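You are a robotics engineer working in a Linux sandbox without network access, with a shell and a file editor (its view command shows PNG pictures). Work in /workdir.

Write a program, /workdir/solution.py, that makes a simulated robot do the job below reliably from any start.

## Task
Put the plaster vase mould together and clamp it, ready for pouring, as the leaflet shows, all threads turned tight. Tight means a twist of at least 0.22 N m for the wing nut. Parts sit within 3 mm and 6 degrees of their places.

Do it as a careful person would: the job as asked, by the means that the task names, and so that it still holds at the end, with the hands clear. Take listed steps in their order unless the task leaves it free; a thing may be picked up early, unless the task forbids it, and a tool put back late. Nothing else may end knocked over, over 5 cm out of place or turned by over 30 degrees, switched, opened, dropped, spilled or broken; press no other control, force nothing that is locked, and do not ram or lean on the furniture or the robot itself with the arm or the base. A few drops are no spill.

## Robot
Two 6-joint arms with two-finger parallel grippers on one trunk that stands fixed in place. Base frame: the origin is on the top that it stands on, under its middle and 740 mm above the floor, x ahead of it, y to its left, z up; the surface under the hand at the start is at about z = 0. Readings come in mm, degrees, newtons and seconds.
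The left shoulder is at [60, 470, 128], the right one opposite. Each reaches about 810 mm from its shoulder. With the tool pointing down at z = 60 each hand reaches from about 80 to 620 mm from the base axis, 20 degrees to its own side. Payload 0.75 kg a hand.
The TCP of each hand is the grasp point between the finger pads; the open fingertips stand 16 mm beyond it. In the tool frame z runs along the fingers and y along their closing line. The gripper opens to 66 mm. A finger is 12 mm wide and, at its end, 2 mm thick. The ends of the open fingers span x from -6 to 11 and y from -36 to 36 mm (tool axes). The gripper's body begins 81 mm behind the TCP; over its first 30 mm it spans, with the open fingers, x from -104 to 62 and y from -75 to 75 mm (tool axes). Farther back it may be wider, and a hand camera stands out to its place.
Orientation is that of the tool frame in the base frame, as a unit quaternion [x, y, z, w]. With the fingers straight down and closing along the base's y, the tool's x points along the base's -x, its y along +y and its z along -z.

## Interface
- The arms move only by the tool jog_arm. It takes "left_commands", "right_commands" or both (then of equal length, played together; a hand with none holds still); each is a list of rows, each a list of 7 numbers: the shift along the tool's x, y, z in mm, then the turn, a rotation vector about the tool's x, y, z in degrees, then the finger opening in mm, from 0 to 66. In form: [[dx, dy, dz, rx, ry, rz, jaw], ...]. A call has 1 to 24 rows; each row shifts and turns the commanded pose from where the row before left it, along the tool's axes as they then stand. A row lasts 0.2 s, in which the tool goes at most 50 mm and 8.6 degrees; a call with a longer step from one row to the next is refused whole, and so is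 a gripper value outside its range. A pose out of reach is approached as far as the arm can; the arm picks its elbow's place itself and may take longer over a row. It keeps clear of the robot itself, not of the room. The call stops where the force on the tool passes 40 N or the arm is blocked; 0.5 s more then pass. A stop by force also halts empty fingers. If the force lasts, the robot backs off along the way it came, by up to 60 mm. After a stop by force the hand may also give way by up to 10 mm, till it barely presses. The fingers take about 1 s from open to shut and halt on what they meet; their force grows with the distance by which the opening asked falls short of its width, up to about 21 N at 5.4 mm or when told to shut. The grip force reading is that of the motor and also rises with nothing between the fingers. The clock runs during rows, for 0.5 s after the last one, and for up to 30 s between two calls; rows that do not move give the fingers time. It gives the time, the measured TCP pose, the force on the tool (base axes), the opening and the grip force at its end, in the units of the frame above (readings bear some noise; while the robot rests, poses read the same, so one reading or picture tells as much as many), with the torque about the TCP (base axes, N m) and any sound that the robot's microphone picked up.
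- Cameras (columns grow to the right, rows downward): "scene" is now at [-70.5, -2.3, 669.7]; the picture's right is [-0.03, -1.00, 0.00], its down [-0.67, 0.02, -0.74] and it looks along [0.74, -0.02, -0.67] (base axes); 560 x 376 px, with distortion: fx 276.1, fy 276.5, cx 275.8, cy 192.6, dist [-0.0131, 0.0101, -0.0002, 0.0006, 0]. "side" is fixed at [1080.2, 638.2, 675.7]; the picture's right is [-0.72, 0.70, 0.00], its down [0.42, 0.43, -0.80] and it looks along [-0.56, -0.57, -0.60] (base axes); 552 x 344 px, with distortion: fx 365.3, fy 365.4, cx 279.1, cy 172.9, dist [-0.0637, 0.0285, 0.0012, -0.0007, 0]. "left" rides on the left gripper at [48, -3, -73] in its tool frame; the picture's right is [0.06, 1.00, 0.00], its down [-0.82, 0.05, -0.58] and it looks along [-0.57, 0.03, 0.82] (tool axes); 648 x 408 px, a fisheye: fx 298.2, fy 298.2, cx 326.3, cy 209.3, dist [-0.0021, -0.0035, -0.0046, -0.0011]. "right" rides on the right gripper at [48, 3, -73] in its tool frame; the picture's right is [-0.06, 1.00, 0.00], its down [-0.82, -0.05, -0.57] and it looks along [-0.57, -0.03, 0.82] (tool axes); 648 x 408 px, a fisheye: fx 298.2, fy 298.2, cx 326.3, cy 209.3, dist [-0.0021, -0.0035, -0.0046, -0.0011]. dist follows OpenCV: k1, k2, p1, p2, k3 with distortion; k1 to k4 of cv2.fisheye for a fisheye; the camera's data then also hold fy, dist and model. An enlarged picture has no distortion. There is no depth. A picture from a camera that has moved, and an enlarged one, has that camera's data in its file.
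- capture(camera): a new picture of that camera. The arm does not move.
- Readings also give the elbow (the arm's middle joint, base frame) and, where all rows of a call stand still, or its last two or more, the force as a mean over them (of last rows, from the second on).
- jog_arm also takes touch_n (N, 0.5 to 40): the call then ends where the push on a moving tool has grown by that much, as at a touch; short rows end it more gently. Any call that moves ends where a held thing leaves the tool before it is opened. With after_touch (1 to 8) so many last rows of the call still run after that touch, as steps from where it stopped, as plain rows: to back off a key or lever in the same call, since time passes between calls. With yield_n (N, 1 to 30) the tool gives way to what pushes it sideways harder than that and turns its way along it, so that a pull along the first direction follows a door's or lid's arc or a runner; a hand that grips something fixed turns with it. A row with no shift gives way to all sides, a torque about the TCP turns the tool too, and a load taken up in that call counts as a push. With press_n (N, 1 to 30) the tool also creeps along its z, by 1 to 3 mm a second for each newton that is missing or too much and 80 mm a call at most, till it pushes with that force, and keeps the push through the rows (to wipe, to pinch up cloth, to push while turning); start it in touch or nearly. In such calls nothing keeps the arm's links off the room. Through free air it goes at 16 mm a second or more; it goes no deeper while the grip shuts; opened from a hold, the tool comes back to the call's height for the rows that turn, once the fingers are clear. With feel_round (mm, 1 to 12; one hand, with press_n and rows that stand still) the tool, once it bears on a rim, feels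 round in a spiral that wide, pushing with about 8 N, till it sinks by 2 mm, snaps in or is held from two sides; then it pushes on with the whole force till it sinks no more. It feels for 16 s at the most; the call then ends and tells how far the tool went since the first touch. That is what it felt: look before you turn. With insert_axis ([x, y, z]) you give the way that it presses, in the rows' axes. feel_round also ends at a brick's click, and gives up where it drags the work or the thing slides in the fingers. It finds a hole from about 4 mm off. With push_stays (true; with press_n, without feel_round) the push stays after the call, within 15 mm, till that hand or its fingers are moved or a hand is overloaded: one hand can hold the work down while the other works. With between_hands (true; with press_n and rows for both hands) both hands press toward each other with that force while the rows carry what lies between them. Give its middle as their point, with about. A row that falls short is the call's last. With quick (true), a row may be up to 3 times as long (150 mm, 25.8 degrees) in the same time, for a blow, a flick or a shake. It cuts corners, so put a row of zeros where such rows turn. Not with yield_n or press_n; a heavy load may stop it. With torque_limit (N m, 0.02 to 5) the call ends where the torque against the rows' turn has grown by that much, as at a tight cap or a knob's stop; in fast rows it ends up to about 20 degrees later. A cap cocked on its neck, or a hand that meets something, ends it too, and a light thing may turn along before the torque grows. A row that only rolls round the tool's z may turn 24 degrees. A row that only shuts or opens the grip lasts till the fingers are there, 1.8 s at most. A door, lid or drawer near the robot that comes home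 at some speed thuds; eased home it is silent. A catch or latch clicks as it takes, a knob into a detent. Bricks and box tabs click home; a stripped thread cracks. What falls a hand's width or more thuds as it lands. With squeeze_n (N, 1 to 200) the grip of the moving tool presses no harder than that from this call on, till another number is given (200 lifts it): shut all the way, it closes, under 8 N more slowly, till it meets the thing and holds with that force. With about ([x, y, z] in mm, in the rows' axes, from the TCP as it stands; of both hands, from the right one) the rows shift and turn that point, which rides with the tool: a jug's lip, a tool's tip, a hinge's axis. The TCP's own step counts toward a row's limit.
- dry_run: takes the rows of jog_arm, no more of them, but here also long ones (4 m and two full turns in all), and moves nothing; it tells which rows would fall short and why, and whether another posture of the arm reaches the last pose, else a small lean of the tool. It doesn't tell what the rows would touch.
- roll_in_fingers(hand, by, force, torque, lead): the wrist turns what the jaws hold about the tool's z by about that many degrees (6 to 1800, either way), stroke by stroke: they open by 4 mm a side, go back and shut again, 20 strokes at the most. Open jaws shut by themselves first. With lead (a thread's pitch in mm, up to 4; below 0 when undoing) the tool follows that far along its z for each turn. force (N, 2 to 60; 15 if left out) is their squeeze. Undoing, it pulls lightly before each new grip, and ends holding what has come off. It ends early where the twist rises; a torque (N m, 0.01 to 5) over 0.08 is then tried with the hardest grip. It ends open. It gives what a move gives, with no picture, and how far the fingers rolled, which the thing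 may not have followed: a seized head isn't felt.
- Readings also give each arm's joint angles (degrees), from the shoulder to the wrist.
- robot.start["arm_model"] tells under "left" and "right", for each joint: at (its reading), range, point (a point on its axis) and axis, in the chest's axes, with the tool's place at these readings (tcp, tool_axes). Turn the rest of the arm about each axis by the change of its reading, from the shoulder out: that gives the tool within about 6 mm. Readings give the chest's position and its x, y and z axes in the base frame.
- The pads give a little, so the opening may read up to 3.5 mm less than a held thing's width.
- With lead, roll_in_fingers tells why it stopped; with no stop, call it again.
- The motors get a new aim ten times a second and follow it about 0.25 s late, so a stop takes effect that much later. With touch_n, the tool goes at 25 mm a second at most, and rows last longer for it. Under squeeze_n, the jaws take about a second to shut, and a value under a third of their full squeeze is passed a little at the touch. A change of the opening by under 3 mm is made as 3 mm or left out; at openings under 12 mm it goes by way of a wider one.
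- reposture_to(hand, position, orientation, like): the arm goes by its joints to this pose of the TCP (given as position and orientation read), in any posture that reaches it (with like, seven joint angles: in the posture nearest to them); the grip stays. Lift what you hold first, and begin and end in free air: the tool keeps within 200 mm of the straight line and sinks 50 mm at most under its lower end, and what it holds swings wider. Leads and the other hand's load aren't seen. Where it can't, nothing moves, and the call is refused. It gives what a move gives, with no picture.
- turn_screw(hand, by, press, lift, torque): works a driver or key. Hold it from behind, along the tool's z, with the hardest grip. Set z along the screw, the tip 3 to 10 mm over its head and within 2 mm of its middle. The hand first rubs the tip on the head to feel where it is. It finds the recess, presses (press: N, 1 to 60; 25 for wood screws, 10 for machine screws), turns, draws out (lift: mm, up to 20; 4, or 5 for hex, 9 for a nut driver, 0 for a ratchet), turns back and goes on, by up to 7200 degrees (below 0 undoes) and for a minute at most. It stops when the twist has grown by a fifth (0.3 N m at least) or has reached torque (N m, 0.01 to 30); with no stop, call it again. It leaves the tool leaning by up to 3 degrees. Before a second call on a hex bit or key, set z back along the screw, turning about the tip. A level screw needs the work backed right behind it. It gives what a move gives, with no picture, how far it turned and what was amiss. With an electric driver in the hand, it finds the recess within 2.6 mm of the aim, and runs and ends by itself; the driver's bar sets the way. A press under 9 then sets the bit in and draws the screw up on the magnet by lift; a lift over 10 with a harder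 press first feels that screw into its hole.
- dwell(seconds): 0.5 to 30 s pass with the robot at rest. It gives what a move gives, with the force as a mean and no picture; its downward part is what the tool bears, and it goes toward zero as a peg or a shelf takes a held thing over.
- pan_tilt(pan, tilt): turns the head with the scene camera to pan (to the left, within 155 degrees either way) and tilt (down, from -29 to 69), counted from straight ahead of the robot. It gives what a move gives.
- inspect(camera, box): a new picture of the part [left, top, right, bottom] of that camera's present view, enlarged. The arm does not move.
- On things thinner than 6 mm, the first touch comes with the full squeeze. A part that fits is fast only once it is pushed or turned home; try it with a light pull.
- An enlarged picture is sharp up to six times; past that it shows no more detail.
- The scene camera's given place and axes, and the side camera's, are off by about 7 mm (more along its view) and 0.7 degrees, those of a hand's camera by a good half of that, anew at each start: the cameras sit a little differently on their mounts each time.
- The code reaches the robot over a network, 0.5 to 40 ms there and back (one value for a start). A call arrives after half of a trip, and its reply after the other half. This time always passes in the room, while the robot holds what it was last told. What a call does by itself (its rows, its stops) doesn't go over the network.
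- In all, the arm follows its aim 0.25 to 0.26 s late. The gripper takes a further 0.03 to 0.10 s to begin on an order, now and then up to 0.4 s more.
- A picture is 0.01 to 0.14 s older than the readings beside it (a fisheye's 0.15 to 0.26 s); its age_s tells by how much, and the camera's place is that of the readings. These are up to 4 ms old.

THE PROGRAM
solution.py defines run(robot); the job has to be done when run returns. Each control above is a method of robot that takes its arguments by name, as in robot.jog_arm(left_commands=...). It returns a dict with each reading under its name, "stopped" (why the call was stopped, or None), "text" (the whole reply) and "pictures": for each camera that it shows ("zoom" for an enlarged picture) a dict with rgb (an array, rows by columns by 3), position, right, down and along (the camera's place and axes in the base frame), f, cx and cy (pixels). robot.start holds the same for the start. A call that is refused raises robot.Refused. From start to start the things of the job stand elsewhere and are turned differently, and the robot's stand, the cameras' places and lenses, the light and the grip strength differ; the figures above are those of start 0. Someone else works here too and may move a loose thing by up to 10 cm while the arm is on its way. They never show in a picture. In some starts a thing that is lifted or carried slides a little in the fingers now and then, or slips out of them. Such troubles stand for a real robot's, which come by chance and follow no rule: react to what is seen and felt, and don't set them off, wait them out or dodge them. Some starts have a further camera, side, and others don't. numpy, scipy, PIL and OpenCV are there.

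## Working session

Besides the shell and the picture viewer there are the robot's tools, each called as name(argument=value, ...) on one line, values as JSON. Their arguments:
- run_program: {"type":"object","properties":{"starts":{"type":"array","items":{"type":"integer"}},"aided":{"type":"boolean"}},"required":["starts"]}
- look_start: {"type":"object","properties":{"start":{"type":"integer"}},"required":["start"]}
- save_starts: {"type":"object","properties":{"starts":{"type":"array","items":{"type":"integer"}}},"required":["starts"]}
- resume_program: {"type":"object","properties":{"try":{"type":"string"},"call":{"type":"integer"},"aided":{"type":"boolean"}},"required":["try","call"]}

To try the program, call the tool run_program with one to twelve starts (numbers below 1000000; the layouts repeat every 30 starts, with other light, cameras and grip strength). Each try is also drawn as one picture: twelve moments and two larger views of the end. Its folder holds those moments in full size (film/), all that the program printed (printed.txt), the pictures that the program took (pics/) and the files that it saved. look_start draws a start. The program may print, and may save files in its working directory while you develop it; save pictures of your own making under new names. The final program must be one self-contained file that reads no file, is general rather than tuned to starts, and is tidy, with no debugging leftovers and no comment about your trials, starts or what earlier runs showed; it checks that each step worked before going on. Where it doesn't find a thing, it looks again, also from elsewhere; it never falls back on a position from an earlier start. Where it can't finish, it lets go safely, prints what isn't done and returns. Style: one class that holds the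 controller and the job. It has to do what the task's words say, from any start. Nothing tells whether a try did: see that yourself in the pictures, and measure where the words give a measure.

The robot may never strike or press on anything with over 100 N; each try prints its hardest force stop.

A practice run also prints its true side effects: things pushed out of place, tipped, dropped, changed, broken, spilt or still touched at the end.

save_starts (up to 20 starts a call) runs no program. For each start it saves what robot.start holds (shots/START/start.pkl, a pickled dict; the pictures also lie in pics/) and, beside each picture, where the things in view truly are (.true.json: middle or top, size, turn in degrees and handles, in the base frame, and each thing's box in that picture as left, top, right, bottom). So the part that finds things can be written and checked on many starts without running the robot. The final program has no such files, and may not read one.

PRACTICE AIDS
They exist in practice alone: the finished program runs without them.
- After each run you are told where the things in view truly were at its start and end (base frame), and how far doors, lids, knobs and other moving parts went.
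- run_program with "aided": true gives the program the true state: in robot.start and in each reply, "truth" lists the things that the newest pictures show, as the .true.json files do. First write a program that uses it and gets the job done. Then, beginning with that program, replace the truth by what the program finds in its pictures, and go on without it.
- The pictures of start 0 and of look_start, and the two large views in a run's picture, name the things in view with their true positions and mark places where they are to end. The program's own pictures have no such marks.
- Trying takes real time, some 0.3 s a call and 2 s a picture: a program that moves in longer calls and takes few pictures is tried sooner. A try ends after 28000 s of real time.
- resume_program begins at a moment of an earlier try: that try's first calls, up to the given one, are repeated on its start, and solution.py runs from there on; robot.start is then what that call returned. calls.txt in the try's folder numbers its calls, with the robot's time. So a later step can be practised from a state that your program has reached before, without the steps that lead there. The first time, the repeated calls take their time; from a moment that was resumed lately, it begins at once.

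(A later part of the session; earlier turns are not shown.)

```bash
cd /workdir && cat src/45_find.py src/50_room.py src/52_grips.py
```

```text
# ---------------------------------------------------------------- finding things

TABLE = np.array([[120.0, -580.0], [650.0, 580.0]])
SEEN, NEAR_SEEN = 0.55, 0.4


def scale_at(view, point):
    """Pixels to the millimetre at a point."""
    return view.f[0] / max(apply(inv(view.pose), point)[2], 10)


def around(view, point, radius, scale):
    """The part of a view that lies round a point, resampled to a scale."""
    k = min(scale / scale_at(view, point), 2.0)
    half = int(1.25 * radius * scale_at(view, point) * k) + 12
    shift = half - project(view, point) * k
    rgb = cv2.GaussianBlur(view.rgb, (0, 0), 0.5 / k) if k < 0.7 else view.rgb
    rgb = cv2.warpAffine(rgb, np.c_[np.eye(2) * k, shift], (2 * half, 2 * half), borderMode=cv2.BORDER_REPLICATE)
    return Record(pose=view.pose, rgb=rgb, size=np.array([2 * half] * 2), f=view.f * k, centre=view.centre * k + shift,
                  frame=view.frame * k + shift, blockers=view.blockers, edges={})


def by_its_marks(view, T, others):
    """A collar's pose, turned so that its four dark marks lie where the view shows them."""
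    angles = rad(np.arange(-45, 315, 1.5))
    points = apply(T, [arc(radius, z, angles) for radius, z in ((48.8, 4), (48.8, 9), (48.8, 14), (47.9, COLLAR_HEIGHT))])
    pixels, wall = project(view, points), mesh(tube(20.6, 47, COLLAR_HEIGHT))
    shown = in_view(view, pixels) & ~hidden(view.pose[:3, 3], points.reshape(-1, 3), [(wall, T), *others, *view.blockers]).reshape(4, -1)
    bright = np.log(np.maximum(sample(view.rgb, pixels).mean(2), 0) + 10)
    dip = np.maximum(np.minimum(np.roll(bright, 4, 1), np.roll(bright, -4, 1)) - bright, 0) * shown
    dip = sum(np.roll(dip.reshape(-1, 60).sum(0), k) for k in (-1, 0, 1))
    return T @ yawed(angles[dip.argmax()])


def locate(view, kind, guesses, reach, others=(), tilt=0.1, keep=4):
    """The best fit of a thing within reach (mm) of one of the guessed poses."""
    body = MESH[kind]
    middles = np.array([apply(T, body.middle) for T in guesses])
    small = around(view, middles.mean(0), body.radius + reach + np.ptp(middles, axis=0).max() / 2, 2 / (body.radius / 25) ** 0.5)
    spread = (8, 8, 5, tilt, tilt, 0.2)
    fits = [fit([small], body, T, spread, others, (9, 6, 4, 3), count=160) for T in slide(small, body, guesses, reach, others, keep)]
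    if not fits:
        return Record(pose=guesses[0], score=0.0, share=0.0)
    best = max(fits, key=lambda found: found.score)
    if kind == "collar":
        best.pose = by_its_marks(view, best.pose, others)
    first = int(np.clip(3 * view.f[0] / small.f[0], 3, 12))
    return fit([view], body, best.pose, spread, others, (first, (first + 3) // 2, 3))


def tinted(view, kind):
    """Mask of the pixels that have a kind's colour."""
    r, g, b = np.moveaxis(np.log((view.rgb + 3) / (view.grey + 3)), 2, 0)
    return np.all([(low < v) & (v < high) for v, (low, high) in zip((r - g, g - b, g), TINT[kind])], axis=0).astype(np.uint8)


def patch(view, low, high):
    """Mask of a box on the table."""
    return silhouette(view, mesh(block(low, high)), np.eye(4))


def floor_under(board, point):
    return BOARD_TOP if np.all(np.abs(apply(inv(board), point)[:2]) < BOARD_HALF) else 0.0


def resting(kind, R, point, floor):
    """The pose of a thing that is turned by R, has its middle over a point and lies on a floor."""
    T = pose(R, point - R @ MESH[kind].middle)
    return raised(T, floor - apply(T, MESH[kind].points)[:, 2].min())


def ways_to_lie(view, kind, pixel, board):
    """Poses in which a thing would show its colour at a pixel: a list for each way that it can lie."""
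    ways = []
    for k, R in enumerate(RESTS[kind]):
        height = np.ptp(MESH[kind].points @ R[2]) * {"base": 0.05, "side": 0.8}.get(kind, 0.5)
        floor = floor_under(board, on_plane(view, pixel, BOARD_TOP + height)) + (12 if kind == "yoke" and not k else 0)
        point = on_plane(view, pixel, floor + height)
        period = PERIOD[kind] if abs(R[2, 2]) > 0.9 else 360
        step = {"base": 8, "yoke": 8, "hoop": 12, "collar": 90}.get(kind, 20)
        ways.append([resting(kind, rot("z", rad(a)) @ R, point, floor) for a in range(0, max(period, 1), step)])
    return ways


def search(view, kind, count, board, others):
    """Up to count things of a kind that the view shows besides the other bodies."""
    body, found = MESH[kind], []
    colour = tinted(view, kind)
    left = cv2.morphologyEx(colour, cv2.MORPH_OPEN, np.ones((3, 3))) & patch(view, (*TABLE[0], 0), (*TABLE[1], 90 if kind == "side" else 30))
    for other in [*others, *view.blockers]:
        left &= 1 - cv2.dilate(silhouette(view, *other), np.ones((5, 5)))
    for _ in range(count + 5):
        gap = int(body.radius * 0.2 * scale_at(view, on_plane(view, view.size / 2, 0))) | 1
        _, labels = cv2.connectedComponents(cv2.dilate(left, np.ones((gap, gap))))
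        labels *= left
        if len(found) == count or not labels.any():
            break
        blob = (labels == np.bincount(labels.ravel())[1:].argmax() + 1).astype(np.uint8)
        pixels = np.argwhere(blob)[:, ::-1]
        scale = scale_at(view, on_plane(view, pixels.mean(0), 30))
        if len(pixels) < 0.06 * (body.radius * scale) ** 2:
            break
        middle = pixels.mean(0)
        if kind == "side":
            middle = np.argwhere((depth := cv2.blur(blob.astype(np.float32), (int(30 * scale),) * 2)) == depth.max())[0, ::-1]
        bodies = [*others, *[(body, T) for T in found]]
        best = Record(score=0.0)
        for guesses in ways_to_lie(view, kind, middle, board):
            tried = locate(view, kind, guesses, min(0.8 * body.radius, 45), bodies, 0.25 if kind == "nut" else 0.05)
            mask = silhouette(view, body, tried.pose)
            near = np.sum(blob & mask) / min(len(pixels), 0.25 * mask.sum() + 1)
            tried.score *= min(1.0, near + 0.3) * min(1.0, tried.share / 0.3)
            if tried.score > best.score:
                best = tried
            if best.score > 0.78:
                break
        if best.score > SEEN:
            found.append(best.pose)
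            left &= 1 - cv2.dilate(silhouette(view, body, best.pose), np.ones((7, 7)))
        else:
            left &= 1 - blob
    return found


def wide_fit(view, kind, guesses, spread):
    """Fits a big, flat thing: first so that it covers most of its colour, then to that colour's outline."""
    body = MESH[kind]
    mask = cv2.morphologyEx(tinted(view, kind), cv2.MORPH_CLOSE, np.ones((7, 7))).astype(np.float32)
    plain = Record(**{**vars(view), "rgb": cv2.GaussianBlur(np.dstack([60 + 120 * mask] * 3), (0, 0), 1.5)})
    worth = lambda T: np.sum(mask[::2, ::2][silhouette(view, body, T)[::2, ::2] > 0] - 0.5)
    T = max(guesses, key=worth)
    for size in np.repeat([2, 1, 0.4], 4):
        T = max([T] + [nudged(T, sign * size * step) for step in np.diag(spread)[[0, 1, 5]] for sign in (1, -1)], key=worth)
    best = fit([plain], body, T, spread, spans=(20, 12, 8, 5), count=500)
    back = unit(T[:3, 3] - view.pose[:3, 3]) * spread[2]
    for _ in range(2):
        starts = [shifted(best.pose, k * back + (0, y, 0)) for k in (-1, 0, 1) for y in (-30, -15, -6, 0, 6, 15, 30)]
        best = max((fit([view], body, start, spread, spans=(6, 4, 3), count=400) for start in starts), key=lambda found: found.score)
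    return best


def grounded(eye, kind, T, board):
    """A pose moved along the line of sight till the thing lies on its floor, and levelled if it nearly stands."""
    middle = apply(T, MESH[kind].middle)
    if lean_of(T) < rad(1.2 if kind == "base" else 7) and kind != "funnel":
        T = shifted(yawed(yaw_of(T)), middle - rot("z", yaw_of(T)) @ MESH[kind].middle)
    sight = unit(middle - eye)
    points = apply(T, MESH[kind].points)
    under = np.array([floor_under(board, point) for point in points])
    gap = min((np.min(points[:, 2] - under) - rest for rest in {"yoke": (0, 12), "base": (2.9,)}.get(kind, (0,))), key=abs)
    return shifted(T, -sight * gap / sight[2]) if abs(gap) < (6 if kind in ("nut", "funnel") else 10) else T


def unrolled(T):
    """A lying nut's pose with its wings level, as it rolls freely on its boss."""
    if abs(T[2, 2]) > 0.7:
        return T
    return T @ yawed(wrapped(-np.arctan2(T[2, 0], T[2, 1]), np.pi))


def track(view, body, T, spread, others, count=300):
    """Fits a body that lies within a few millimetres of a pose."""
    scale = scale_at(view, apply(T, body.middle))
    spans = [max(int(reach * scale), 3) for reach in (5, 3.5, 2.5, 1.5, 1, 0.6)]
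    return fit([view], body, T, spread, others, spans, count=count)


def misfit(kind, T, seat):
    """How far a part is from its seat; under 1 it sits."""
    middle = MESH[kind].middle
    shift, turn = apply(T, middle) - apply(seat, middle), rotvec(T[:3, :3] @ seat[:3, :3].T)
    return max(norm(shift[:2]) / 2.5, abs(shift[2]) / 2, norm(turn[:2]) / rad(3.5), abs(turn[2]) / rad(4.5) * (PERIOD[kind] > 0))


# ---------------------------------------------------------------- room to move

CELL, MAP_CORNER, MAP_SIZE = 2.0, np.array([0.0, -800.0]), np.array([420, 800])
# A finger's sections: z, its range in x, and its inner and outer face from the half opening.
FINGER = np.array([(-78, -24, 24, 3, 23), (-48, -28, 28, 3, 22), (-30, -18, 18, 3, 22.5), (16, -2, 9.5, 0, 2.2)])
HAND_BLOCKS = [block((-24, -78, -104), (24, 78, -77)), block((20, -14, -97), (62, 14, -72)),
               block((-122, -32, -150), (-40, 32, -95)), block((-50, -32, -230), (45, 32, -104))]


def cloud(body, pitch):
    """Points all over a body's faces."""
    parts = []
    for corners in body.points[body.faces]:
        lengths = norm(corners - corners[[1, 2, 0]], axis=1)
        a, b, tip = np.roll(corners, -lengths.argmin(), axis=0)
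        across, along = (np.linspace(0, 1, int(length / pitch) + 2)[:, None] for length in (lengths.min(), lengths.max()))
        parts.append((tip + along[:, None] * (a + across * (b - a) - tip)).reshape(-1, 3))
    points = np.vstack(parts)
    return points[np.unique(np.round(points / pitch) @ (1e8, 1e4, 1), return_index=True)[1]]


def finger_section(z):
    return [np.interp(z, FINGER[:, 0], column) for column in FINGER.T[1:]]


def finger_points(depths):
    """Points round both shut fingers, and the way in which each moves as they open."""
    points = np.array([(x, s * y, z, 0, s / 2, 0) for z in depths for low, high, inner, outer in [finger_section(z)]
                       for x in np.linspace(low, high, 4) for y in (inner, outer) for s in (1, -1)])
    return points[:, :3], points[:, 3:]


CLOUD = {kind: cloud(body, 1.3) for kind, body in MESH.items()}
SPARSE = {kind: cloud(body, 8) for kind, body in MESH.items()}
TIPS, KNUCKLES = finger_points(np.arange(16, -30, -4)), finger_points(range(-32, -79, -11))
PALM = cloud(mesh(*HAND_BLOCKS), 14)


def cells(points):
    return tuple(np.moveaxis(np.clip((points[..., :2] - MAP_CORNER) / CELL, 0, MAP_SIZE - 1).astype(int), -1, 0))


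def terrain(things):
    """Height maps of the table with things on it; each is widened by the margin (mm) that is its key."""
    heights = np.zeros(MAP_SIZE, np.float32)
    for thing in things:
        points = apply(thing.pose, CLOUD[thing.kind])
        np.maximum.at(heights, cells(points), points[:, 2].astype(np.float32))
    ground = {0: heights}
    for k in range(1, 19):
        heights = cv2.dilate(heights, cv2.getStructuringElement(cv2.MORPH_RECT if k % 3 == 2 else cv2.MORPH_CROSS, (3, 3)))
        if k in (1, 2, 4, 8, 18):
            ground[2 * k] = heights
    return ground


def spread_over(poses, points):
    """Points (one set, or a set for each pose) as each of the poses places them."""
    return points @ np.swapaxes(poses[..., :3, :3], -1, -2) + poses[..., None, :3, 3]


def crowding(ground, points, *levels):
    """The cost of each set of points: that of the dearest level (margin, headroom, cost) which it breaks."""
    where = cells(points)
    return np.max([np.where((points[..., 2] < ground[margin][where] + headroom).any(-1), cost, 0)
                   for margin, headroom, cost in levels], axis=0)


def arm_crowding(arm, q, opening, ground):
    """The cost of coming close to things, for an array of postures; infinite where the arm would touch."""
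    elbow, wrist, tool = true_links(arm, q)
    shoulder, part = apply(arm.stand, SHOULDER[arm.hand]), np.linspace(0.2, 1, 9)[:, None]
    elbow, wrist = elbow[:, None, :3, 3], wrist[:, None, :3, 3]
    limbs = np.concatenate([shoulder + part * (elbow - shoulder), elbow + part * (wrist - elbow)], axis=1)
    opening = np.reshape(opening, (-1, 1, 1))
    tips, knuckles = (spread_over(tool, points + opening * ways) for points, ways in (TIPS, KNUCKLES))
    body = np.concatenate([knuckles, spread_over(tool, PALM)], axis=1)
    return (crowding(ground, tips, (0, -2, np.inf), (0, 0.5, 4.0), (2, 0.5, 2.0), (4, 0.5, 0.8), (8, 0, 0.3))
            + crowding(ground, body, (2, 1, np.inf), (4, 4, 4.0), (8, 7, 1.5), (16, 12, 0.5))
            + crowding(ground, limbs, (36, 30, np.inf), (36, 60, 1.0)))


def strain(arm, tools):
    """How awkward an array of tool poses is for an arm; infinite where it can't take them."""
    span, lean = span_of(arm, tools), np.arccos(np.clip(-tools[..., 2, 2], -1, 1))
    cost = np.full(span.shape, np.inf)
    near = (span < FULL_SPAN) & (span > 190) & (lean < rad(75))
    q = true_joints(arm, tools[near])
    slack = np.minimum(q - JOINT_LOW, JOINT_HIGH - q).min(-1)
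    cost[near] = (np.where(slack < 0, np.inf, np.clip(1 - slack / 0.15, 0, 1)) + (lean[near] / rad(40)) ** 2
                  + np.maximum(span[near] - 565, 0) ** 2 / 900)
    return cost


def hand_mesh(opening):
    """The fingers and their carriers, as they hide things from the hand's camera."""
    shapes = FINGER[1:], [(-70, -24, 24, 15, 52), (-40, -24, 24, 15, 50), (-29, -14, 14, 15, 46)]
    return mesh(plain=[loft([[(x, s * (opening / 2 + y), z) for x, y in ((low, inner), (high, inner), (high, outer), (low, outer))[::s]]
                             for z, low, high, inner, outer in shape]) for shape in shapes for s in (1, -1)])


def line(arm, first, last, near, stride, turn=5):
    """Postures that take the tool along a straight line, starting out from the posture near."""
    count = steps_between(first, last, stride, turn)
    poses = np.array([between(first, last, k / count) for k in range(1, count + 1)])
    return np.unwrap(np.vstack([near, true_joints(arm, within_reach(arm, poses))]), axis=0)[1:]


def route(arm, goal, ground, headroom):
    """Postures that take the tool up as far as need be, across and down to a goal."""
    here, end = true_links(arm, arm.q)[2], true_joints(arm, goal)
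    load = np.zeros((0, 3)) if arm.load is None else apply(inv(arm.grip.tool), SPARSE[arm.load.kind])
    points = np.vstack([*[at + arm.opening * ways for at, ways in (TIPS, KNUCKLES)], PALM, load])
    options = []
    for height in np.arange(min(here[2, 3], goal[2, 3]), 360, 15):
        up, down = (line(arm, T, raised(T, max(height - T[2, 3], 0)), q, 22) for T, q in ((here, arm.q), (goal, end)))
        up, down = (np.clip(leg, JOINT_LOW - 0.03, JOINT_HIGH + 0.03) for leg in (up, down))
        tools = true_links(arm, np.linspace(up[-1], down[-1], 21))[2]
        count = int(np.ceil(max(norm(np.diff(tools[:, :3, 3], axis=0), axis=1).max() * 20 / 32,
                                np.abs(up[-1] - down[-1]).sum() / rad(11), 1)))
        fine = np.linspace(up[-1], down[-1], 3 * count + 1)
        cost = (crowding(ground, spread_over(true_links(arm, fine)[2], points),
                         (2, headroom + 2, 100), (8, headroom + 8, 10), (16, headroom + 15, 1)).max()
                + min(arm_crowding(arm, fine, arm.opening, ground).max(), 200) + height / 200)
        options.append((cost, [*up, up[-1], *fine[3::3], *down[::-1], end]))
    return min(options, key=lambda option: option[0])[1]


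# ---------------------------------------------------------------- grips

def pinch(point, axis, reach, cost, depth=6.0, gap=8.0, seats=True, x=3.0):
    """A place to take a thing: across what lies within reach of a point along an axis, so deep behind the fingertips.

    The fingers open by gap beside it; seats tells whether it may go into the mould so; x is its place across the pads.
    """
    return Record(point=np.array(point, float), axis=np.array(axis, float), reach=reach, cost=cost, depth=depth, gap=gap, seats=seats, x=x)


def radial(degrees, radius=1.0, z=0.0):
    return arc(radius, z, rad([degrees]))[0]


def in_wing(degrees):
    return radial(degrees)[[0, 2, 1]]


PINCHES = {
    "base": [pinch((x, 0, 96), radial(a), 9, 0) for x in (-ROD_X, ROD_X) for a in range(0, 180, 15)],
    "side": [pinch(radial(a, 35, 62), radial(a), 16, (a / 30) ** 2, 7, 6) for a in (-30, -15, 0, 15, 30)]
    + [pinch((35, 0, 73.5), radial(a), 7, 8, 2.5, seats=False) for a in range(0, 180, 30)],
    "hoop": [pinch((0, y, 9), (1, 0, 0), 8, 0) for y in (-62, 62)]
    + [pinch(radial(a, 50.4, 9), radial(a), 4, 1, seats=False) for a in range(0, 360, 15) if abs(a % 180 - 90) > 20],
    "collar": [pinch(radial(a, 34, 11), radial(a), 15, 0, 7, 6) for a in range(0, 360, 15)],
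    "yoke": [pinch((x, 0, 7), (0, 1, 0), 25, abs(x) / 20, 4) for x in (-35, 0, 35)],
    "funnel": [pinch((0, 0, 47), radial(a), 30, 0.5, 5) for a in range(0, 180, 15)]
    + [pinch(radial(a, 25.5, 48), radial(a), 4, 1) for a in range(0, 360, 20)],
    "nut": [pinch((0, 0, 6), (0, 1, 0), 10, 0, 3.5, x=1.5), pinch((0, 0, 5.5), in_wing(90), 7, 1.5, 6, 5, seats=False)]
    + [pinch((s * 14.2, 0, 12.3), in_wing(-s * 32.7), 9, cost, depth, 5, seats=False)
       for s in (1, -1) for depth, cost in ((6, 0), (3.5, 2))],
}


def grips_of(kind):
    """All ways to take a thing: the tool's poses in its frame, with widths, openings and costs."""
    found = []
    for place in PINCHES[kind]:
        away = CLOUD[kind] - place.point
        along = away @ place.axis
        ends = along[(norm(np.cross(away, place.axis), axis=1) < 0.6 * place.depth) & (np.abs(along) < place.reach)]
        middle, width = place.point + place.axis * (ends.max() + ends.min()) / 2, np.ptp(ends)
        opening = min(width + 2 * place.gap, 66)
        first = unit(np.cross(place.axis, (0, 1, 0) if abs(place.axis[2]) > 1e-3 else UP))
        for angle in np.arange(0, 360, 7.5 if kind in ("nut", "side") else 15):
            ahead = rot(place.axis, rad(angle)) @ first
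            for closing in (place.axis, -place.axis):
                tool = pose(np.c_[np.cross(closing, ahead), closing, ahead], middle) @ pose(None, (-place.x, 0, place.depth - 16))
                x, y, z = apply(inv(tool), CLOUD[kind]).T
                low, high, inner, outer = finger_section(z)
                swept = (z < 16.5) & (x > low) & (x < high) & (np.abs(y) < opening / 2 + outer + 2)
                early = np.max(np.abs(y[swept]) - inner[swept], initial=0) - width / 2
                if early < 3.5 and not np.any((z < -66) & (np.abs(x) < 65)):
                    seats = place.seats and (kind != "nut" or ahead[2] < -0.999)
                    found.append((tool, width, opening, place.cost + max(early, 0) ** 2 / 8, seats))
    return Record(**dict(zip(("tool", "width", "opening", "cost", "seats"), map(np.array, zip(*found)))))


def one_of(grips, k):
    return Record(**{name: values[k] for name, values in vars(grips).items()})


def alike(grips, grip):
    """Which of the grips are much the same as one."""
    change = inv(grip.tool) @ grips.tool
    return (norm(change[:, :3, 3], axis=1) < 12) & (np.trace(change[:, :3, :3], axis1=1, axis2=2) > 1 + 2 * np.cos(rad(20)))


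GRIPS = {kind: grips_of(kind) for kind in PINCHES}
```

```bash
cd /workdir && cat src/55_plan.py src/57_calibration.py
```

```text
# ---------------------------------------------------------------- planning

MOVE_COST, STAND_OFF = 5.0, 55.0
SET_DOWN = {"side": [UPRIGHT], "nut": [UPRIGHT, rot("x", np.pi / 2)]}
HAND_OUTLINE = (lambda points: points[ConvexHull(points).vertices])(np.vstack([TIPS[0], KNUCKLES[0], PALM]))


def free_places(kind, board, ground):
    """Poses in which a thing can be set down on the board, clear of everything else."""
    grid = apply(board, [(x, y, 0) for x in range(-135, 136, 45) for y in range(-360, 361, 45)])
    turned = [resting(kind, rot("z", rad(a)) @ R, np.zeros(3), BOARD_TOP) for R in SET_DOWN.get(kind, [UPRIGHT])
              for a in range(0, max(PERIOD[kind], 1) if R is UPRIGHT else 360, 20)]
    poses = np.array([shifted(T, spot * (1, 1, 0)) for T in turned for spot in grid])
    points = spread_over(poses, SPARSE[kind])
    on_board = np.all(np.abs(apply(inv(board), points)[..., :2]) < BOARD_HALF - 12, axis=(1, 2))
    return poses[on_board & (ground[16][cells(points)].max(1) < BOARD_TOP + 1)]


def reach_costs(arm, tools, floors, lifts):
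    """The cost of going to each tool pose and away from it, if nothing but the floor were in the way."""
    cost = strain(arm, tools)
    able = np.isfinite(cost)
    if not able.any():
        return cost
    tools, floors, lifts = tools[able], *(np.broadcast_to(v[:, None], able.shape)[able] for v in (floors, lifts))
    lowest = (tools[:, 2, :3] @ HAND_OUTLINE.T).min(1) + tools[:, 2, 3]
    high = tools.copy()
    high[:, 2, 3] += lifts
    back = backed(tools, STAND_OFF)
    cost[able] += (np.where(lowest < floors - 2, np.inf, 0) + 0.5 * strain(arm, within_reach(arm, back))
                   + np.maximum(span_of(arm, high) - FULL_SPAN, 0) ** 2 / 40 + np.maximum(span_of(arm, back) - FULL_SPAN, 0) / 10)
    return cost


def room_costs(arm, tools, openings, ground):
    """The cost of coming close to things at each tool pose and on the way there."""
    return np.max([arm_crowding(arm, true_joints(arm, within_reach(arm, backed(tools, back))), openings, ground)
                   for back in (0, 20, STAND_OFF)], axis=0)


def seating_costs(arm, kind, seat, tools, widths, ground):
    """The cost of coming close to things with shut fingers on the way into a seat."""
    return np.max([arm_crowding(arm, true_joints(arm, within_reach(arm, pose(None, seat[:3, :3] @ shift) @ tools)), widths, ground)
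                   for shift in (*APPROACH[kind], (0, 0, 0))], axis=0)


def cheapest_moves(arms, kind, start, goals, stops, ground, board, held=None):
    """The first of the cheapest series of moves that takes a thing from its start to a goal, by way of some stops.

    goals holds poses, their costs, the lift that is needed over them and whether they are seats in the mould.
    held is the arm that has the thing already.
    """
    grips = GRIPS[kind]
    if held:
        grips = Record(**{name: np.array([*values, getattr(held.grip, name)]) for name, values in vars(grips).items()})
    poses = np.array([start, *goals.poses, *stops])
    tools, ends = poses[:, None] @ grips.tool, slice(1, len(goals.poses) + 1)
    floors, lifts = np.full(len(poses), BOARD_TOP), np.full(len(poses), 30.0)
    floors[0], lifts[ends] = 0, goals.lift
    if held:  # a fingertip may touch the board a little before the thing does
        tools[ends.stop:, -1, 2, 3] += 3
    cost = np.stack([reach_costs(arm, tools, floors, lifts) for arm in arms], axis=1) + grips.cost / 2
    cost[:, :, :len(GRIPS[kind].tool)] += [arm.mishaps[kind] for arm in arms]
    checked, bearable = np.zeros(len(poses), bool), np.full(len(grips.tool), 2.0)
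    if goals.seats:
        cost[ends, :, ~grips.seats] = np.inf
    if held:
        cost[0], checked[0], bearable[-1] = np.inf, True, 6
        cost[0, [arm is held for arm in arms].index(True), -1] = 0
    cost = cost.reshape(len(poses), -1)
    for _ in range(300):
        rest = np.full(len(poses), np.inf)
        rest[ends] = goals.costs
        for _ in range(4):
            onward = (cost + rest[:, None]).min(0)
            rest[ends.stop:] = (cost[ends.stop:] + onward).min(1) + MOVE_COST
        onward, landing = (cost + rest[:, None]).min(0), (cost + rest[:, None]).argmin(0)
        total, route, ways = (cost[0] + onward).min(), [0], []
        if np.isinf(total):
            return None
        while not ways or route[-1] >= ends.stop:
            ways.append((cost[route[-1]] + onward).argmin())
            route.append(landing[ways[-1]])
        if checked[route].all():
            hand, k = divmod(ways[0], len(grips.tool))
            return Record(arm=arms[hand], grip=one_of(grips, k), target=poses[route[1]], last=len(ways) == 1, count=len(ways), cost=total)
        for i in [i for i in route if not checked[i]]:
            checked[i] = True
            for arm, row in zip(arms, cost[i].reshape(len(arms), -1)):
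                if (able := np.isfinite(row)).any():
                    row[able] += room_costs(arm, tools[i, able], grips.opening[able], ground)
                    if goals.seats and ends.start <= i < ends.stop:
                        near = seating_costs(arm, kind, poses[i], tools[i, able], grips.width[able], ground)
                        row[able] += np.where(near < bearable[able], near, np.inf)
    return None


def next_move(arms, kind, start, goals, ground, board, held=None):
    """The next move of a thing: straight to a goal if that is easy, or else by way of the board."""
    move = cheapest_moves(arms, kind, start, goals, [], ground, board, held)
    if move is None or move.cost > MOVE_COST + 3:
        move = cheapest_moves(arms, kind, start, goals, free_places(kind, board, ground), ground, board, held) or move
    return move


def seats_for(kind, base, seated):
    """The poses in which a part of this kind may go into the mould next."""
    taken = [thing.pose for thing in seated if thing.kind == kind]
    height, angles, lift = SEAT[kind]
    if kind == "side" and len(taken) < 3:  # the slot towards the robot stays open, as the fingers need its room beside the rods
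        towards = (0, 200 * np.sign(base[1, 3]), 0) - base[:3, 3]
        angles = (0, 180, 270 if towards @ base[:3, 1] > 0 else 90)
    poses = [base @ yawed(rad(a), (x, 0, height)) for a in angles for x in ((-ROD_X, ROD_X) if kind == "nut" else (0,))]
    middle = lambda T: apply(T, MESH[kind].middle)
    gaps = np.array([min([norm(middle(T) - middle(other)) for other in taken], default=45) for T in poses])
    poses = [T for T, gap in zip(poses, gaps) if 20 < gap < (58 if kind == "side" else 200)]
    return Record(poses=poses, costs=np.zeros(len(poses)), lift=lift, seats=True)


def rod_strain(arms, bases):
    """How far the rods and the middle of bases (an array of x, y, yaw) are from where the hands can work on them."""
    shoulders = np.array([apply(arm.stand, SHOULDER[arm.hand])[:2] for arm in arms])
    way = np.c_[np.cos(bases[:, 2]), np.sin(bases[:, 2])] * ROD_X
    back, middle, front = (norm((bases[:, :2] + k * way)[:, None] - shoulders, axis=2) for k in (-1, 0, 1))
    beyond = np.maximum(np.c_[back.min(1), front.min(1)] - 535, 0).sum(1) + np.maximum(middle.min(1) - 600, 0)
    return beyond, np.maximum(middle - 560, 0).sum(1) / 40


def dragged(bases, rods, ways, length):
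    """Where bases get to when one of their rods (1 or -1) is drawn along a way; the plate follows like a trailer."""
    heading = lambda angle: np.c_[np.cos(angle), np.sin(angle)]
    front = bases[:, 2] + np.pi * (rods < 0)
    after = ways + 2 * np.arctan(np.tan(wrapped(front - ways) / 2) * np.exp(-length / TRAIL))
    return np.c_[bases[:, :2] + ROD_X * (heading(front) - heading(after)) + length * heading(ways), after - np.pi * (rods < 0)]


def covered(bases, points, margin):
    """Which of the points each of the bases covers with its plate."""
    away = points[:, :2] - bases[:, None, :2]
    cos, sin = np.cos(bases[:, 2:]), np.sin(bases[:, 2:])
    return ((np.abs(away[..., 0] * cos + away[..., 1] * sin) < 100 + margin)
            & (np.abs(away[..., 1] * cos - away[..., 0] * sin) < 65 + margin))


def plan_drag(arms, base, board, things):
    """The first pull of the cheapest way to bring the base within reach, the room it needs and what is in that way."""
    outlines = [apply(thing.pose, SPARSE[thing.kind]) for thing in things]
    outlines = [np.unique(np.round(points[points[:, 2] < 60, :2] / 8), axis=0) * 8 for points in outlines]
    prices = np.array([6.0 if thing.kind in COUNT else 100.0 for thing in things])
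    corners = np.array([(x, y, 0) for x in (-100, 100) for y in (-65, 65)])
    here = np.array([[*base[:2, 3], yaw_of(base)]])
    margins = [next((m for m in (10, 5, 0) if not covered(here, points, m).any()), -8) for points in outlines]
    beam, best = [Record(at=here[0], cost=0.0, hits=np.zeros(len(things), bool), pulls=[], trail=[])], None
    while beam and len(beam[0].pulls) < 4:
        source, rods, ways = (v.ravel() for v in np.meshgrid(range(len(beam)), (-1, 1), rad(np.arange(0, 360, 15))))
        starts, hits, options = np.array([s.at for s in beam])[source], np.array([s.hits for s in beam])[source], []
        trail, astray = [], np.zeros(len(source), bool)
        pushing = np.maximum(-rods * np.cos(ways - starts[:, 2]), 0)
        for length in range(20, 161, 20):
            at = dragged(starts, rods, ways, length)
            trail.append(at)
            hits = hits | np.array([covered(at, points, margin).any(1) for points, margin in zip(outlines, margins)]).T
            plate = apply(inv(board), spread_over(turns(2, at[:, 2]), corners) + np.c_[at[:, :2], 0 * ways][:, None])
            astray |= np.any(np.abs(plate[..., :2]) > BOARD_HALF + 25, axis=(1, 2))
            overhang = np.maximum(np.abs(plate[..., :2]) - BOARD_HALF + 5, 0).max((1, 2))
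            cost = np.array([s.cost for s in beam])[source] + 3 + length * (0.01 + 0.02 * pushing)
            beyond, awkward = rod_strain(arms, at)
            merit = cost + hits @ prices + 0.15 * (beyond + 8 * (beyond > 0)) + awkward + overhang / 4 + 1e3 * astray
            for k in np.argsort(merit)[:30]:
                before = beam[source[k]]
                options.append(Record(at=at[k], cost=cost[k], hits=hits[k], merit=merit[k], done=rod_strain(arms, at[[k]])[0] == 0,
                                      pulls=[*before.pulls, (rods[k], ways[k], length)], trail=[*before.trail, *[t[k] for t in trail]]))
        options.sort(key=lambda option: option.merit)
        best = min([option for option in options if option.done][:1] + ([best] if best else []), key=lambda option: option.merit, default=None)
        beam = list({tuple(np.round(o.at / (20, 20, 0.2))): o for o in options[::-1] if not o.done}.values())
        beam = sorted(beam, key=lambda option: option.merit)[:40]
    return best


def grip_for_pull(arms, base, rod, shift, ground):
    """The hand and the grip on one of the base's rods that suit a pull best."""
    grips, options = GRIPS["base"], []
    tools = base @ grips.tool
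    for arm in arms:
        cost = (sum(reach_costs(arm, (pose(None, shift * part) @ tools)[None], np.zeros(1), np.zeros(1))[0] for part in (0, 0.5, 1)) / 2
                + np.where(grips.tool[:, 0, 3] * rod > 0, 3 - 3 * (tools[:, :3, 1] @ unit(shift)) ** 2, np.inf) + grips.cost + arm.mishaps["base"])
        if (able := np.isfinite(cost)).any():
            cost[able] += room_costs(arm, tools[able], grips.opening[able], ground)
            options.append(Record(arm=arm, grip=one_of(grips, cost.argmin()), cost=cost.min()))
    return min([option for option in options if np.isfinite(option.cost)], key=lambda option: option.cost, default=None)


# ---------------------------------------------------------------- calibration

# How far off these may be: the joints' zeros, the arm's stand, and the turn of the hand's camera about the fingertips.
ERROR_SPREAD = np.r_[rad([2, 2, 2, 2.5, 2.5, 2.5]), 12, 10, 6, rad([0.5, 0.5, 1.5, 0.5, 0.5, 0.5])]
SIGHT_NOISE = np.diag(np.r_[0.8, 0.8, 0.8, rad([0.3, 0.3, 0.2])] ** 2)


def with_errors(arm, errors):
    """The calibration of an arm that has these errors."""
    tips, level = pose(None, (3, 0, 12)), pose(None, SHOULDER[arm.hand])
    return Record(hand=arm.hand, zeros=errors[:6], stand=nudged(level, errors[6:12]) @ inv(level),
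                  mount=nudged(tips, np.r_[0, 0, 0, errors[12:]]) @ inv(tips) @ arm.plain_mount)


def camera_at(arm, q):
    return true_links(arm, q)[2] @ arm.mount


def sight_error(arm, errors, q, seen, base):
    """How far from its place the base appears when the camera sees it so, and how that changes with the errors."""
    miss = lambda e: offset(camera_at(with_errors(arm, e), q) @ seen, base)
    here = miss(errors)
    return here, np.array([(miss(errors + 0.01 * e) - here) * 100 for e in np.diag(ERROR_SPREAD)]).T / ERROR_SPREAD


def solve_errors(arm, sightings, base):
    """The errors that explain the sightings of the base best, and their covariance."""
    errors = np.zeros(len(ERROR_SPREAD))
    for _ in range(4):
        certainty = np.diag(ERROR_SPREAD ** -2)
        pull = certainty @ errors
        for q, seen, noise in sightings:
            miss, J = sight_error(arm, errors, q, seen, base)
            weighted = np.linalg.solve(noise, J).T
            certainty, pull = certainty + weighted @ J, pull + weighted @ miss
        errors = errors - np.linalg.solve(certainty, pull)
    return errors, np.linalg.inv(certainty)


def viewpoints(arm, point, distances, ground, count=40):
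    """Easy postures, well above everything, from which the hand's camera looks at a point."""
    random = np.random.default_rng(0)
    rolls, leans = turns(2, random.uniform(-np.pi, np.pi, 3000)), Rotation.from_rotvec(random.normal(0, (0.45, 0.45, 0), (3000, 3)))
    tools = pose(DOWNWARD) @ rolls
    tools[:, :3, :3] = leans.as_matrix() @ tools[:, :3, :3]
    aims = apply(arm.mount, np.outer(random.uniform(*distances, 3000), (0, -0.15, 1)))
    tools[:, :3, 3] = point - np.einsum("nij,nj->ni", tools[:, :3, :3], aims)
    tools = tools[strain(arm, tools) < 2.5]
    q = true_joints(arm, tools)
    clear = crowding(ground, spread_over(tools, np.vstack([TIPS[0], PALM])), (36, 45, 1)) + arm_crowding(arm, q, 60, ground) == 0
    return q[clear][:count]
```

```bash
cd /workdir && cat src/60_job.py
```

```text
# ---------------------------------------------------------------- the job

class Trouble(Exception):
    """A step has not gone as it should."""


class MouldJob:
    """Drives the two arms and puts the mould together."""

    DEAD_BAND = rad([0.32, 0.7, 0.45, 0.14, 0.15, 0.36])
    NOTICEABLE = rad([0.035, 0.035, 0.045, 0.1, 0.08, 0.2])
    BETWEEN_WINGS, CLEAR_OF_WINGS, STROKE_END, TIGHT = 26.0, 54.0, rad(125), 0.42
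    PATIENCE = 6
    ORDER = ["side"] * 4 + ["hoop", "collar", "yoke", "nut", "nut", "funnel"]

    def __init__(self, robot):
        self.robot = robot
        self.arms = [Record(hand=hand, zeros=np.zeros(6), stand=np.eye(4), errors=None, load=None, grip=None, jaw=60.0,
                            way=np.zeros(6), drift=np.zeros(6), mount=None, mishaps={kind: 0 * GRIPS[kind].cost for kind in GRIPS})
                     for hand in HANDS]
        self.lenses = {name: Record(f=picture["f"], centre=np.array([picture["cx"], picture["cy"]]), size=np.array(picture["rgb"].shape[1::-1]))
                       for name, picture in robot.start["pictures"].items()}
        self.fixtures, self.loose, self.seated = [], [], []
        self.board = self.base = self.scene = self.attempt = None
        self.note(robot.start)

    # ------------------------------------------------------------ moving

    def note(self, reply):
        for arm in self.arms:
            if arm.hand + "_position" in reply:
                arm.q, arm.opening = read_joints(reply, arm.hand), reply[arm.hand + "_opening"]
                arm.moment = np.array(reply[arm.hand + "_moment"])
        return reply

    def call(self, control, **arguments):
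        return self.note(getattr(self.robot, control)(**arguments))

    def tool(self, arm):
        return true_links(arm, arm.q)[2]

    def take_charge(self, arm):
        """Makes the arm's present pose its commanded one."""
        arm.aim = tool_at(arm.hand, arm.q)
        self.call("reposture_to", hand=arm.hand, position=arm.aim[:3, 3].tolist(),
                  orientation=Rotation.from_matrix(arm.aim[:3, :3]).as_quat().tolist())
        arm.wanted, arm.way = arm.q.copy(), np.zeros(6)

    def rows_to(self, arm, q):
        """Rows that bring the soft joints to rest at q: each is led by its friction and held up against its sag."""
        moving = np.abs(q - arm.wanted) > self.NOTICEABLE
        arm.way[moving], arm.wanted[moving] = np.sign(q - arm.wanted)[moving], q[moving]
        aim = tool_at(arm.hand, arm.wanted - sag(arm.hand, arm.wanted) + arm.drift + arm.way * self.DEAD_BAND)
        poses = [between(arm.aim, aim, part) for part in np.linspace(0, 1, steps_between(arm.aim, aim, 48, 8.4) + 1)]
        steps, arm.aim = [inv(a) @ b for a, b in zip(poses, poses[1:])], aim
        return [[*step[:3, 3].tolist(), *np.degrees(rotvec(step[:3, :3])).tolist(), arm.jaw] for step in steps]

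    def jog(self, arm, rows, **options):
        """Plays rows; gives the reason if they were stopped."""
        for k in range(0, len(rows), 24):
            stopped = self.call("jog_arm", **{arm.hand + "_commands": rows[k:k + 24]}, **options)["stopped"]
            if stopped:
                arm.aim, arm.wanted, arm.way = tool_at(arm.hand, arm.q), arm.q.copy(), np.zeros(6)
                return stopped
        return None

    def follow(self, arm, path, free=True):
        """Goes through postures. In free air, what is missing at the end corrects the lead of the joints that moved."""
        start = arm.wanted.copy()
        stopped = self.jog(arm, [row for q in [*path, path[-1]] for row in self.rows_to(arm, q)])
        if stopped:
            raise Trouble(f"the {arm.hand} arm was stopped: {stopped}")
        if free:
            short = np.clip(arm.wanted - arm.q, -0.02, 0.02) * (arm.wanted != start)
            arm.drift, arm.wanted = arm.drift + 0.5 * short, arm.wanted - short

    def glide(self, arm, *goals, stride=8, free=True):
        """Takes the tool along straight lines."""
        path, here = [arm.wanted], true_links(arm, arm.wanted)[2]
        for goal in goals:
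            path, here = [*path, *line(arm, here, goal, path[-1], stride)], goal
        self.follow(arm, path[1:], free)

    def settle(self, arm, goal, within=1.0, point=(3, 0, 10)):
        """Comes to a pose in stages, each of which corrects the one before, till a point of the tool is there."""
        first = true_links(arm, arm.wanted)[2]
        for part in (0.5, 0.8, 1, 1, 1, 1, 1):
            self.glide(arm, between(first, goal, part), stride=6)
            if part == 1 and norm((apply(self.tool(arm), point) - apply(goal, point)) * (1, 1, 0.5)) < within:
                break

    def press(self, arm, goal, depth, sway):
        """Lowers the tool to a pose and leans on it; a swaying part finds its seat."""
        circles = [(sway * np.sin(part * np.pi) * np.array([np.cos(angle), np.sin(angle), 0]) - UP * depth * min(0.4 + part, 1))
                   for part, angle in zip(np.linspace(0, 1, 17), np.arange(17) * np.pi / 3)]
        self.glide(arm, *[shifted(goal, shift) for shift in circles], stride=3.5, free=False)

    def travel(self, arm, goal):
        """Takes the tool over everything to a pose."""
        self.follow(arm, route(arm, within_reach(arm, goal), self.ground(arm.load), 0 if arm.errors is not None else 30))

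    def set_jaw(self, arm, opening, **options):
        arm.jaw = float(opening)
        self.jog(arm, [[0, 0, 0, 0, 0, 0, arm.jaw]] * 2, **options)

    def roll(self, arm, angle, step, **options):
        """Turns the wrist alone, by at most step degrees a row; tells whether a torque ended that."""
        count = int(abs(angle) / rad(step)) + 1
        arm.aim, arm.wanted[5] = arm.aim @ yawed(angle), arm.wanted[5] + angle
        rows = [[0, 0, 0, 0, 0, float(np.degrees(angle)) / count, arm.jaw]] * count + [[0, 0, 0, 0, 0, 0, arm.jaw]] * 2
        stopped = self.jog(arm, rows, **options)
        if stopped and "torque" not in stopped:
            raise Trouble(f"the {arm.hand} arm was stopped: {stopped}")
        return bool(stopped)

    def park(self, arm):
        """Takes an arm out of the head camera's view."""
        goal = pointing(arm.hand, np.array([300, np.sign(SHOULDER[arm.hand][1]) * 640, 230]))
        if norm(tool_at(arm.hand, arm.q)[:3, 3] - goal[:3, 3]) > 60:
            if self.board is None:
                self.follow(arm, np.linspace(arm.q, joints_for(arm.hand, goal), 20)[1:])
            else:
                self.travel(arm, goal)

    def make_way(self, arm):
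        """Parks the other arm."""
        self.park(next(other for other in self.arms if other is not arm))

    # ------------------------------------------------------------ looking

    def things(self, *without):
        every = [*self.fixtures, *([self.base] if self.base else []), *self.seated, *self.loose]
        return [thing for thing in every if not any(thing is other for other in without)]

    def ground(self, *without):
        return terrain(self.things(*without))

    def bodies(self, *without):
        """What may hide a thing."""
        return [(MESH[thing.kind], thing.pose) for thing in self.things(*without) if thing.kind != "board"]

    def mould(self):
        """The mesh of the base with the parts that sit firmly on it."""
        return mesh(*[placed(inv(self.base.pose) @ thing.pose, (MESH[thing.kind].points, MESH[thing.kind].faces))
                      for thing in (self.base, *[part for part in self.seated if part.tight])])

    def move_base(self, T):
        for thing in self.seated:
            thing.pose = T @ inv(self.base.pose) @ thing.pose
        self.base.pose = T

    def overview(self):
        """The table as the head's camera sees it, put together from enlarged pictures."""
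        for arm in self.arms:
            self.park(arm)
        if self.scene is None:
            self.call("pan_tilt", pan=0, tilt=52)
            whole = view_of(self.call("capture", camera="scene")["pictures"]["scene"])
            corners = project(whole, np.array([(x, y, z) for x in (170, 680) for y in (-570, 560) for z in (0, 90)]))
            low, high, tile = np.maximum(corners.min(0), 0), np.minimum(corners.max(0), whole.size), np.array([140, 94])
            xs, ys = map(np.linspace, low, high - tile, np.ceil((high - low - 6) / (tile - 6)).astype(int))
            self.scene = Record(pose=whole.pose, boxes=[[int(x), int(y), int(x + tile[0]), int(y + tile[1])] for x in xs for y in ys])
        view = view_of(stitched([self.call("inspect", camera="scene", box=box)["pictures"]["zoom"] for box in self.scene.boxes]))
        view.pose = self.scene.pose
        view.grey = np.median(view.rgb[patch(view, (330, -280, 11), (580, 280, 12)) > 0], axis=0)
        return view

    def find_fixtures(self, view):
        """Finds the board, which also levels the camera, and the leaflet."""
        guesses = [yawed(0, (455, y, 0)) for y in range(-150, 151, 50)]
        board = wide_fit(view, "board", guesses, (20, 20, 12, 0.02, 0.02, 0.03)).pose
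        lever = np.eye(6)
        lever[:3, 3:] = np.cross(np.eye(3), board[:3, 3] - view.pose[:3, 3]).T
        doubt, H = np.diag(np.square([7, 7, 7, 0.012, 0.012, 0.012])), lever[2:5]
        tilt = offset(yawed(yaw_of(board), (*board[:2, 3], 0)), board)[2:5]
        camera = nudged(view.pose, doubt @ H.T @ np.linalg.solve(H @ doubt @ H.T + np.diag(np.square([0.3, 5e-4, 5e-4])), tilt))
        board = camera @ inv(view.pose) @ board
        view.pose = self.scene.pose = camera
        self.board = yawed(yaw_of(board), (*board[:2, 3], 0))
        guesses = [yawed(rad(a), (x, y, 0)) for a in (-3, 0, 3) for x in range(140, 201, 10) for y in range(-180, 181, 60)]
        leaflet = wide_fit(view, "leaflet", guesses, (10, 20, 0.5, 0.002, 0.002, 0.03)).pose
        self.fixtures = [Record(kind="board", pose=self.board), Record(kind="fittings", pose=self.board), Record(kind="leaflet", pose=leaflet)]

    def follow_board(self, view):
        """Keeps up with the board, which creeps when the base is drawn over it."""
        found = wide_fit(view, "board", [self.board], (10, 10, 0.5, 0.002, 0.002, 0.02)).pose
        change = yawed(yaw_of(found), (*found[:2, 3], 0)) @ inv(self.board)
        self.board = change @ self.board
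        for thing in [*self.fixtures[:2], *self.loose]:
            thing.pose = change @ thing.pose

    def missing(self, kind):
        return COUNT[kind] - sum(thing.kind == kind for thing in self.things())

    def forget(self, thing):
        self.loose, self.seated = ([other for other in things if other is not thing] for things in (self.loose, self.seated))

    def find_missing(self, view):
        """Adds the things that a view shows and that aren't known yet."""
        for kind in filter(self.missing, COUNT):
            others = self.bodies(*[self.fixtures[1]] * (kind in ("yoke", "funnel")))
            for T in search(view, kind, self.missing(kind), self.board, others):
                T = grounded(view.pose[:3, 3], kind, T, self.board)
                thing = Record(kind=kind, pose=unrolled(T) if kind == "nut" else T)
                if kind == "base":
                    self.base = thing
                else:
                    self.loose.append(thing)

    def follow_mould(self, view):
        """Keeps up with the mould, should it have been moved."""
        others = self.bodies(self.base, *self.seated)
        found = track(view, self.mould(), self.base.pose, (3, 3, 0.5, 0.003, 0.003, 0.03), others, 600)
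        if found.score < SEEN:
            guesses = [self.base.pose @ yawed(rad(a), (0, y, 0)) for a in range(-48, 49, 8) for y in (-60, 0, 60)]
            small = around(view, self.base.pose[:3, 3], 260, 0.8)
            found = max([found] + [track(view, self.mould(), T, (8, 8, 0.5, 0.003, 0.003, 0.1), others, 600)
                                   for T in slide(small, self.mould(), guesses, 100, others, 6)], key=lambda found: found.score)
        if found.score > NEAR_SEEN and norm(offset(found.pose, self.base.pose) * (1, 1, 0, 0, 0, 100)) > 2.5:
            self.move_base(yawed(yaw_of(found.pose), (*found.pose[:2, 3], self.base.pose[2, 3])))
        elif found.score < NEAR_SEEN and not self.seated:
            self.base = None

    def survey(self, dragged=False):
        """Brings the places of all things up to date from the head's camera."""
        view = self.overview()
        if self.board is None:
            self.find_fixtures(view)
        elif dragged:
            self.follow_board(view)
        if self.base:
            self.follow_mould(view)
        for thing in list(self.loose):
            found = locate(view, thing.kind, [thing.pose], 8, self.bodies(thing, self.fixtures[1]), 0.1, 1)
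            if found.score < SEEN and found.share > 0.25:
                self.forget(thing)
            elif found.score > SEEN and norm(offset(found.pose, thing.pose)[:3]) > 8:
                thing.pose = grounded(view.pose[:3, 3], thing.kind, found.pose, self.board)
        self.find_missing(view)

    def look_around(self):
        """Looks with the hands' cameras for what the head's camera doesn't show."""
        spots = [apply(self.board, (x, y, BOARD_TOP)) for x in (110, -90) for y in (-330, -110, 110, 330)]
        for spot in sorted(spots, key=lambda spot: norm(spot - self.base.pose[:3, 3] - (100, 0, 0))):
            arm = min(self.arms, key=lambda arm: norm(SHOULDER[arm.hand] - spot))
            postures = viewpoints(arm, spot, (280, 360), self.ground())
            if len(postures) and any(map(self.missing, COUNT)):
                self.make_way(arm)
                arm.jaw = 66.0
                self.travel(arm, true_links(arm, min(postures, key=lambda q: camera_at(arm, q)[2, 2]))[2])
                self.call("dwell", seconds=0.5)
                view = self.look(arm, spot + arc(170, 0, rad(np.arange(0, 360, 45))))
                view.grey = np.median(view.rgb[silhouette(view, MESH["board"], self.board) > silhouette(view, *view.blockers[0])], axis=0)
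                self.find_missing(view)

    def look(self, arm, points):
        """A picture of some points from the hand's camera."""
        camera, lens = camera_at(arm, arm.q), self.lenses[arm.hand]
        seen = apply(inv(camera), points)
        pixels = lens.centre + lens.f * unit(seen[:, :2]) * np.arctan2(norm(seen[:, :2], axis=1), seen[:, 2])[:, None]
        most = np.minimum(lens.f * np.array([0.8, 0.64]), lens.size / 2 - 8)
        low, high = np.clip([pixels.min(0) - 12, pixels.max(0) + 12], lens.centre - most, lens.centre + most)
        half = np.clip((high - low) / 2, lens.f * np.arctan(65 / norm(seen, axis=1).mean()), most)
        middle = np.clip((low + high) / 2, lens.centre - most + half, lens.centre + most - half)
        low, high = middle - half, middle + half
        view = view_of(self.call("inspect", camera=arm.hand, box=np.r_[low, high].astype(int).tolist())["pictures"]["zoom"])
        view.pose, view.blockers = camera, [(hand_mesh(arm.opening), self.tool(arm))]
        return view

    def look_at(self, arm, thing, margin):
        corners = np.array([(x, y, 0) for x in (-margin, margin) for y in (-margin, margin)])
        return self.look(arm, (apply(thing.pose, MESH[thing.kind].points)[:, None] + corners).reshape(-1, 3))

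    def measure_mount(self, arm):
        """Finds where the hand's camera sits, from how it sees the fingers."""
        self.set_jaw(arm, 40)
        lens = self.lenses[arm.hand]
        box = np.r_[lens.centre - lens.f * np.array([0.59, 0.27]), lens.centre + lens.f * np.array([0.59, 0.48])]
        view = view_of(self.call("inspect", camera=arm.hand, box=box.astype(int).tolist())["pictures"]["zoom"])
        view.pose = inv(tool_at(arm.hand, arm.q)) @ view.pose
        fingers = fingers_mesh(arm.opening)
        guesses = slide(around(view, np.zeros(3), 45, 2), fingers, [raised(np.eye(4), z) for z in range(-12, 13, 4)], 20, keep=3)
        best = max((fit([view], fingers, T, (8, 8, 10, 0.002, 0.002, 0.006), spans=(30, 20, 12, 8, 5, 3), prior=np.eye(4))
                    for T in guesses), key=lambda found: found.score)
        arm.mount = arm.plain_mount = inv(best.pose) @ view.pose if best.score > SEEN else view.pose

    def calibrate(self, arm):
        """Learns the errors of an arm's readings by looking at the base from the most telling postures."""
        if arm.mount is None:
            self.measure_mount(arm)
        base, sightings, arm.jaw = self.base.pose, [], 66.0
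        errors, doubt = solve_errors(arm, sightings, base)
        options = list(viewpoints(arm, apply(base, (0, 0, 45)), (230, 360), self.ground()))

        def news(q):
            J = sight_error(arm, errors, q, inv(camera_at(arm, q)) @ base, base)[1]
            return np.linalg.slogdet(SIGHT_NOISE + J @ doubt @ J.T)[1] - 0.15 * np.abs(q - arm.q).sum()

        for _ in range(min(9, len(options))):
            self.travel(arm, true_links(arm, options.pop(np.argmax([news(q) for q in options])))[2])
            self.call("dwell", seconds=0.5)
            reach = (50, 30, 15)[min(len(sightings), 2)]
            view = self.look_at(arm, self.base, 0.6 * reach)
            guesses = [raised(base, z * reach) @ yawed(rad(a)) for z in (-0.4, 0, 0.4) for a in (-5, 0, 5)]
            found = locate(view, "base", guesses, reach, self.bodies(self.base), 0.1, 5)
            if found.score > SEEN:
                sightings.append((arm.q, inv(view.pose) @ found.pose, np.linalg.inv(found.certainty) + SIGHT_NOISE))
                errors, doubt = solve_errors(arm, sightings, base)
                vars(arm).update(vars(with_errors(arm, errors)))
            if len(sightings) == 5:
                arm.errors = errors
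                return
        raise Trouble(f"the {arm.hand} hand's camera doesn't find the base")
```

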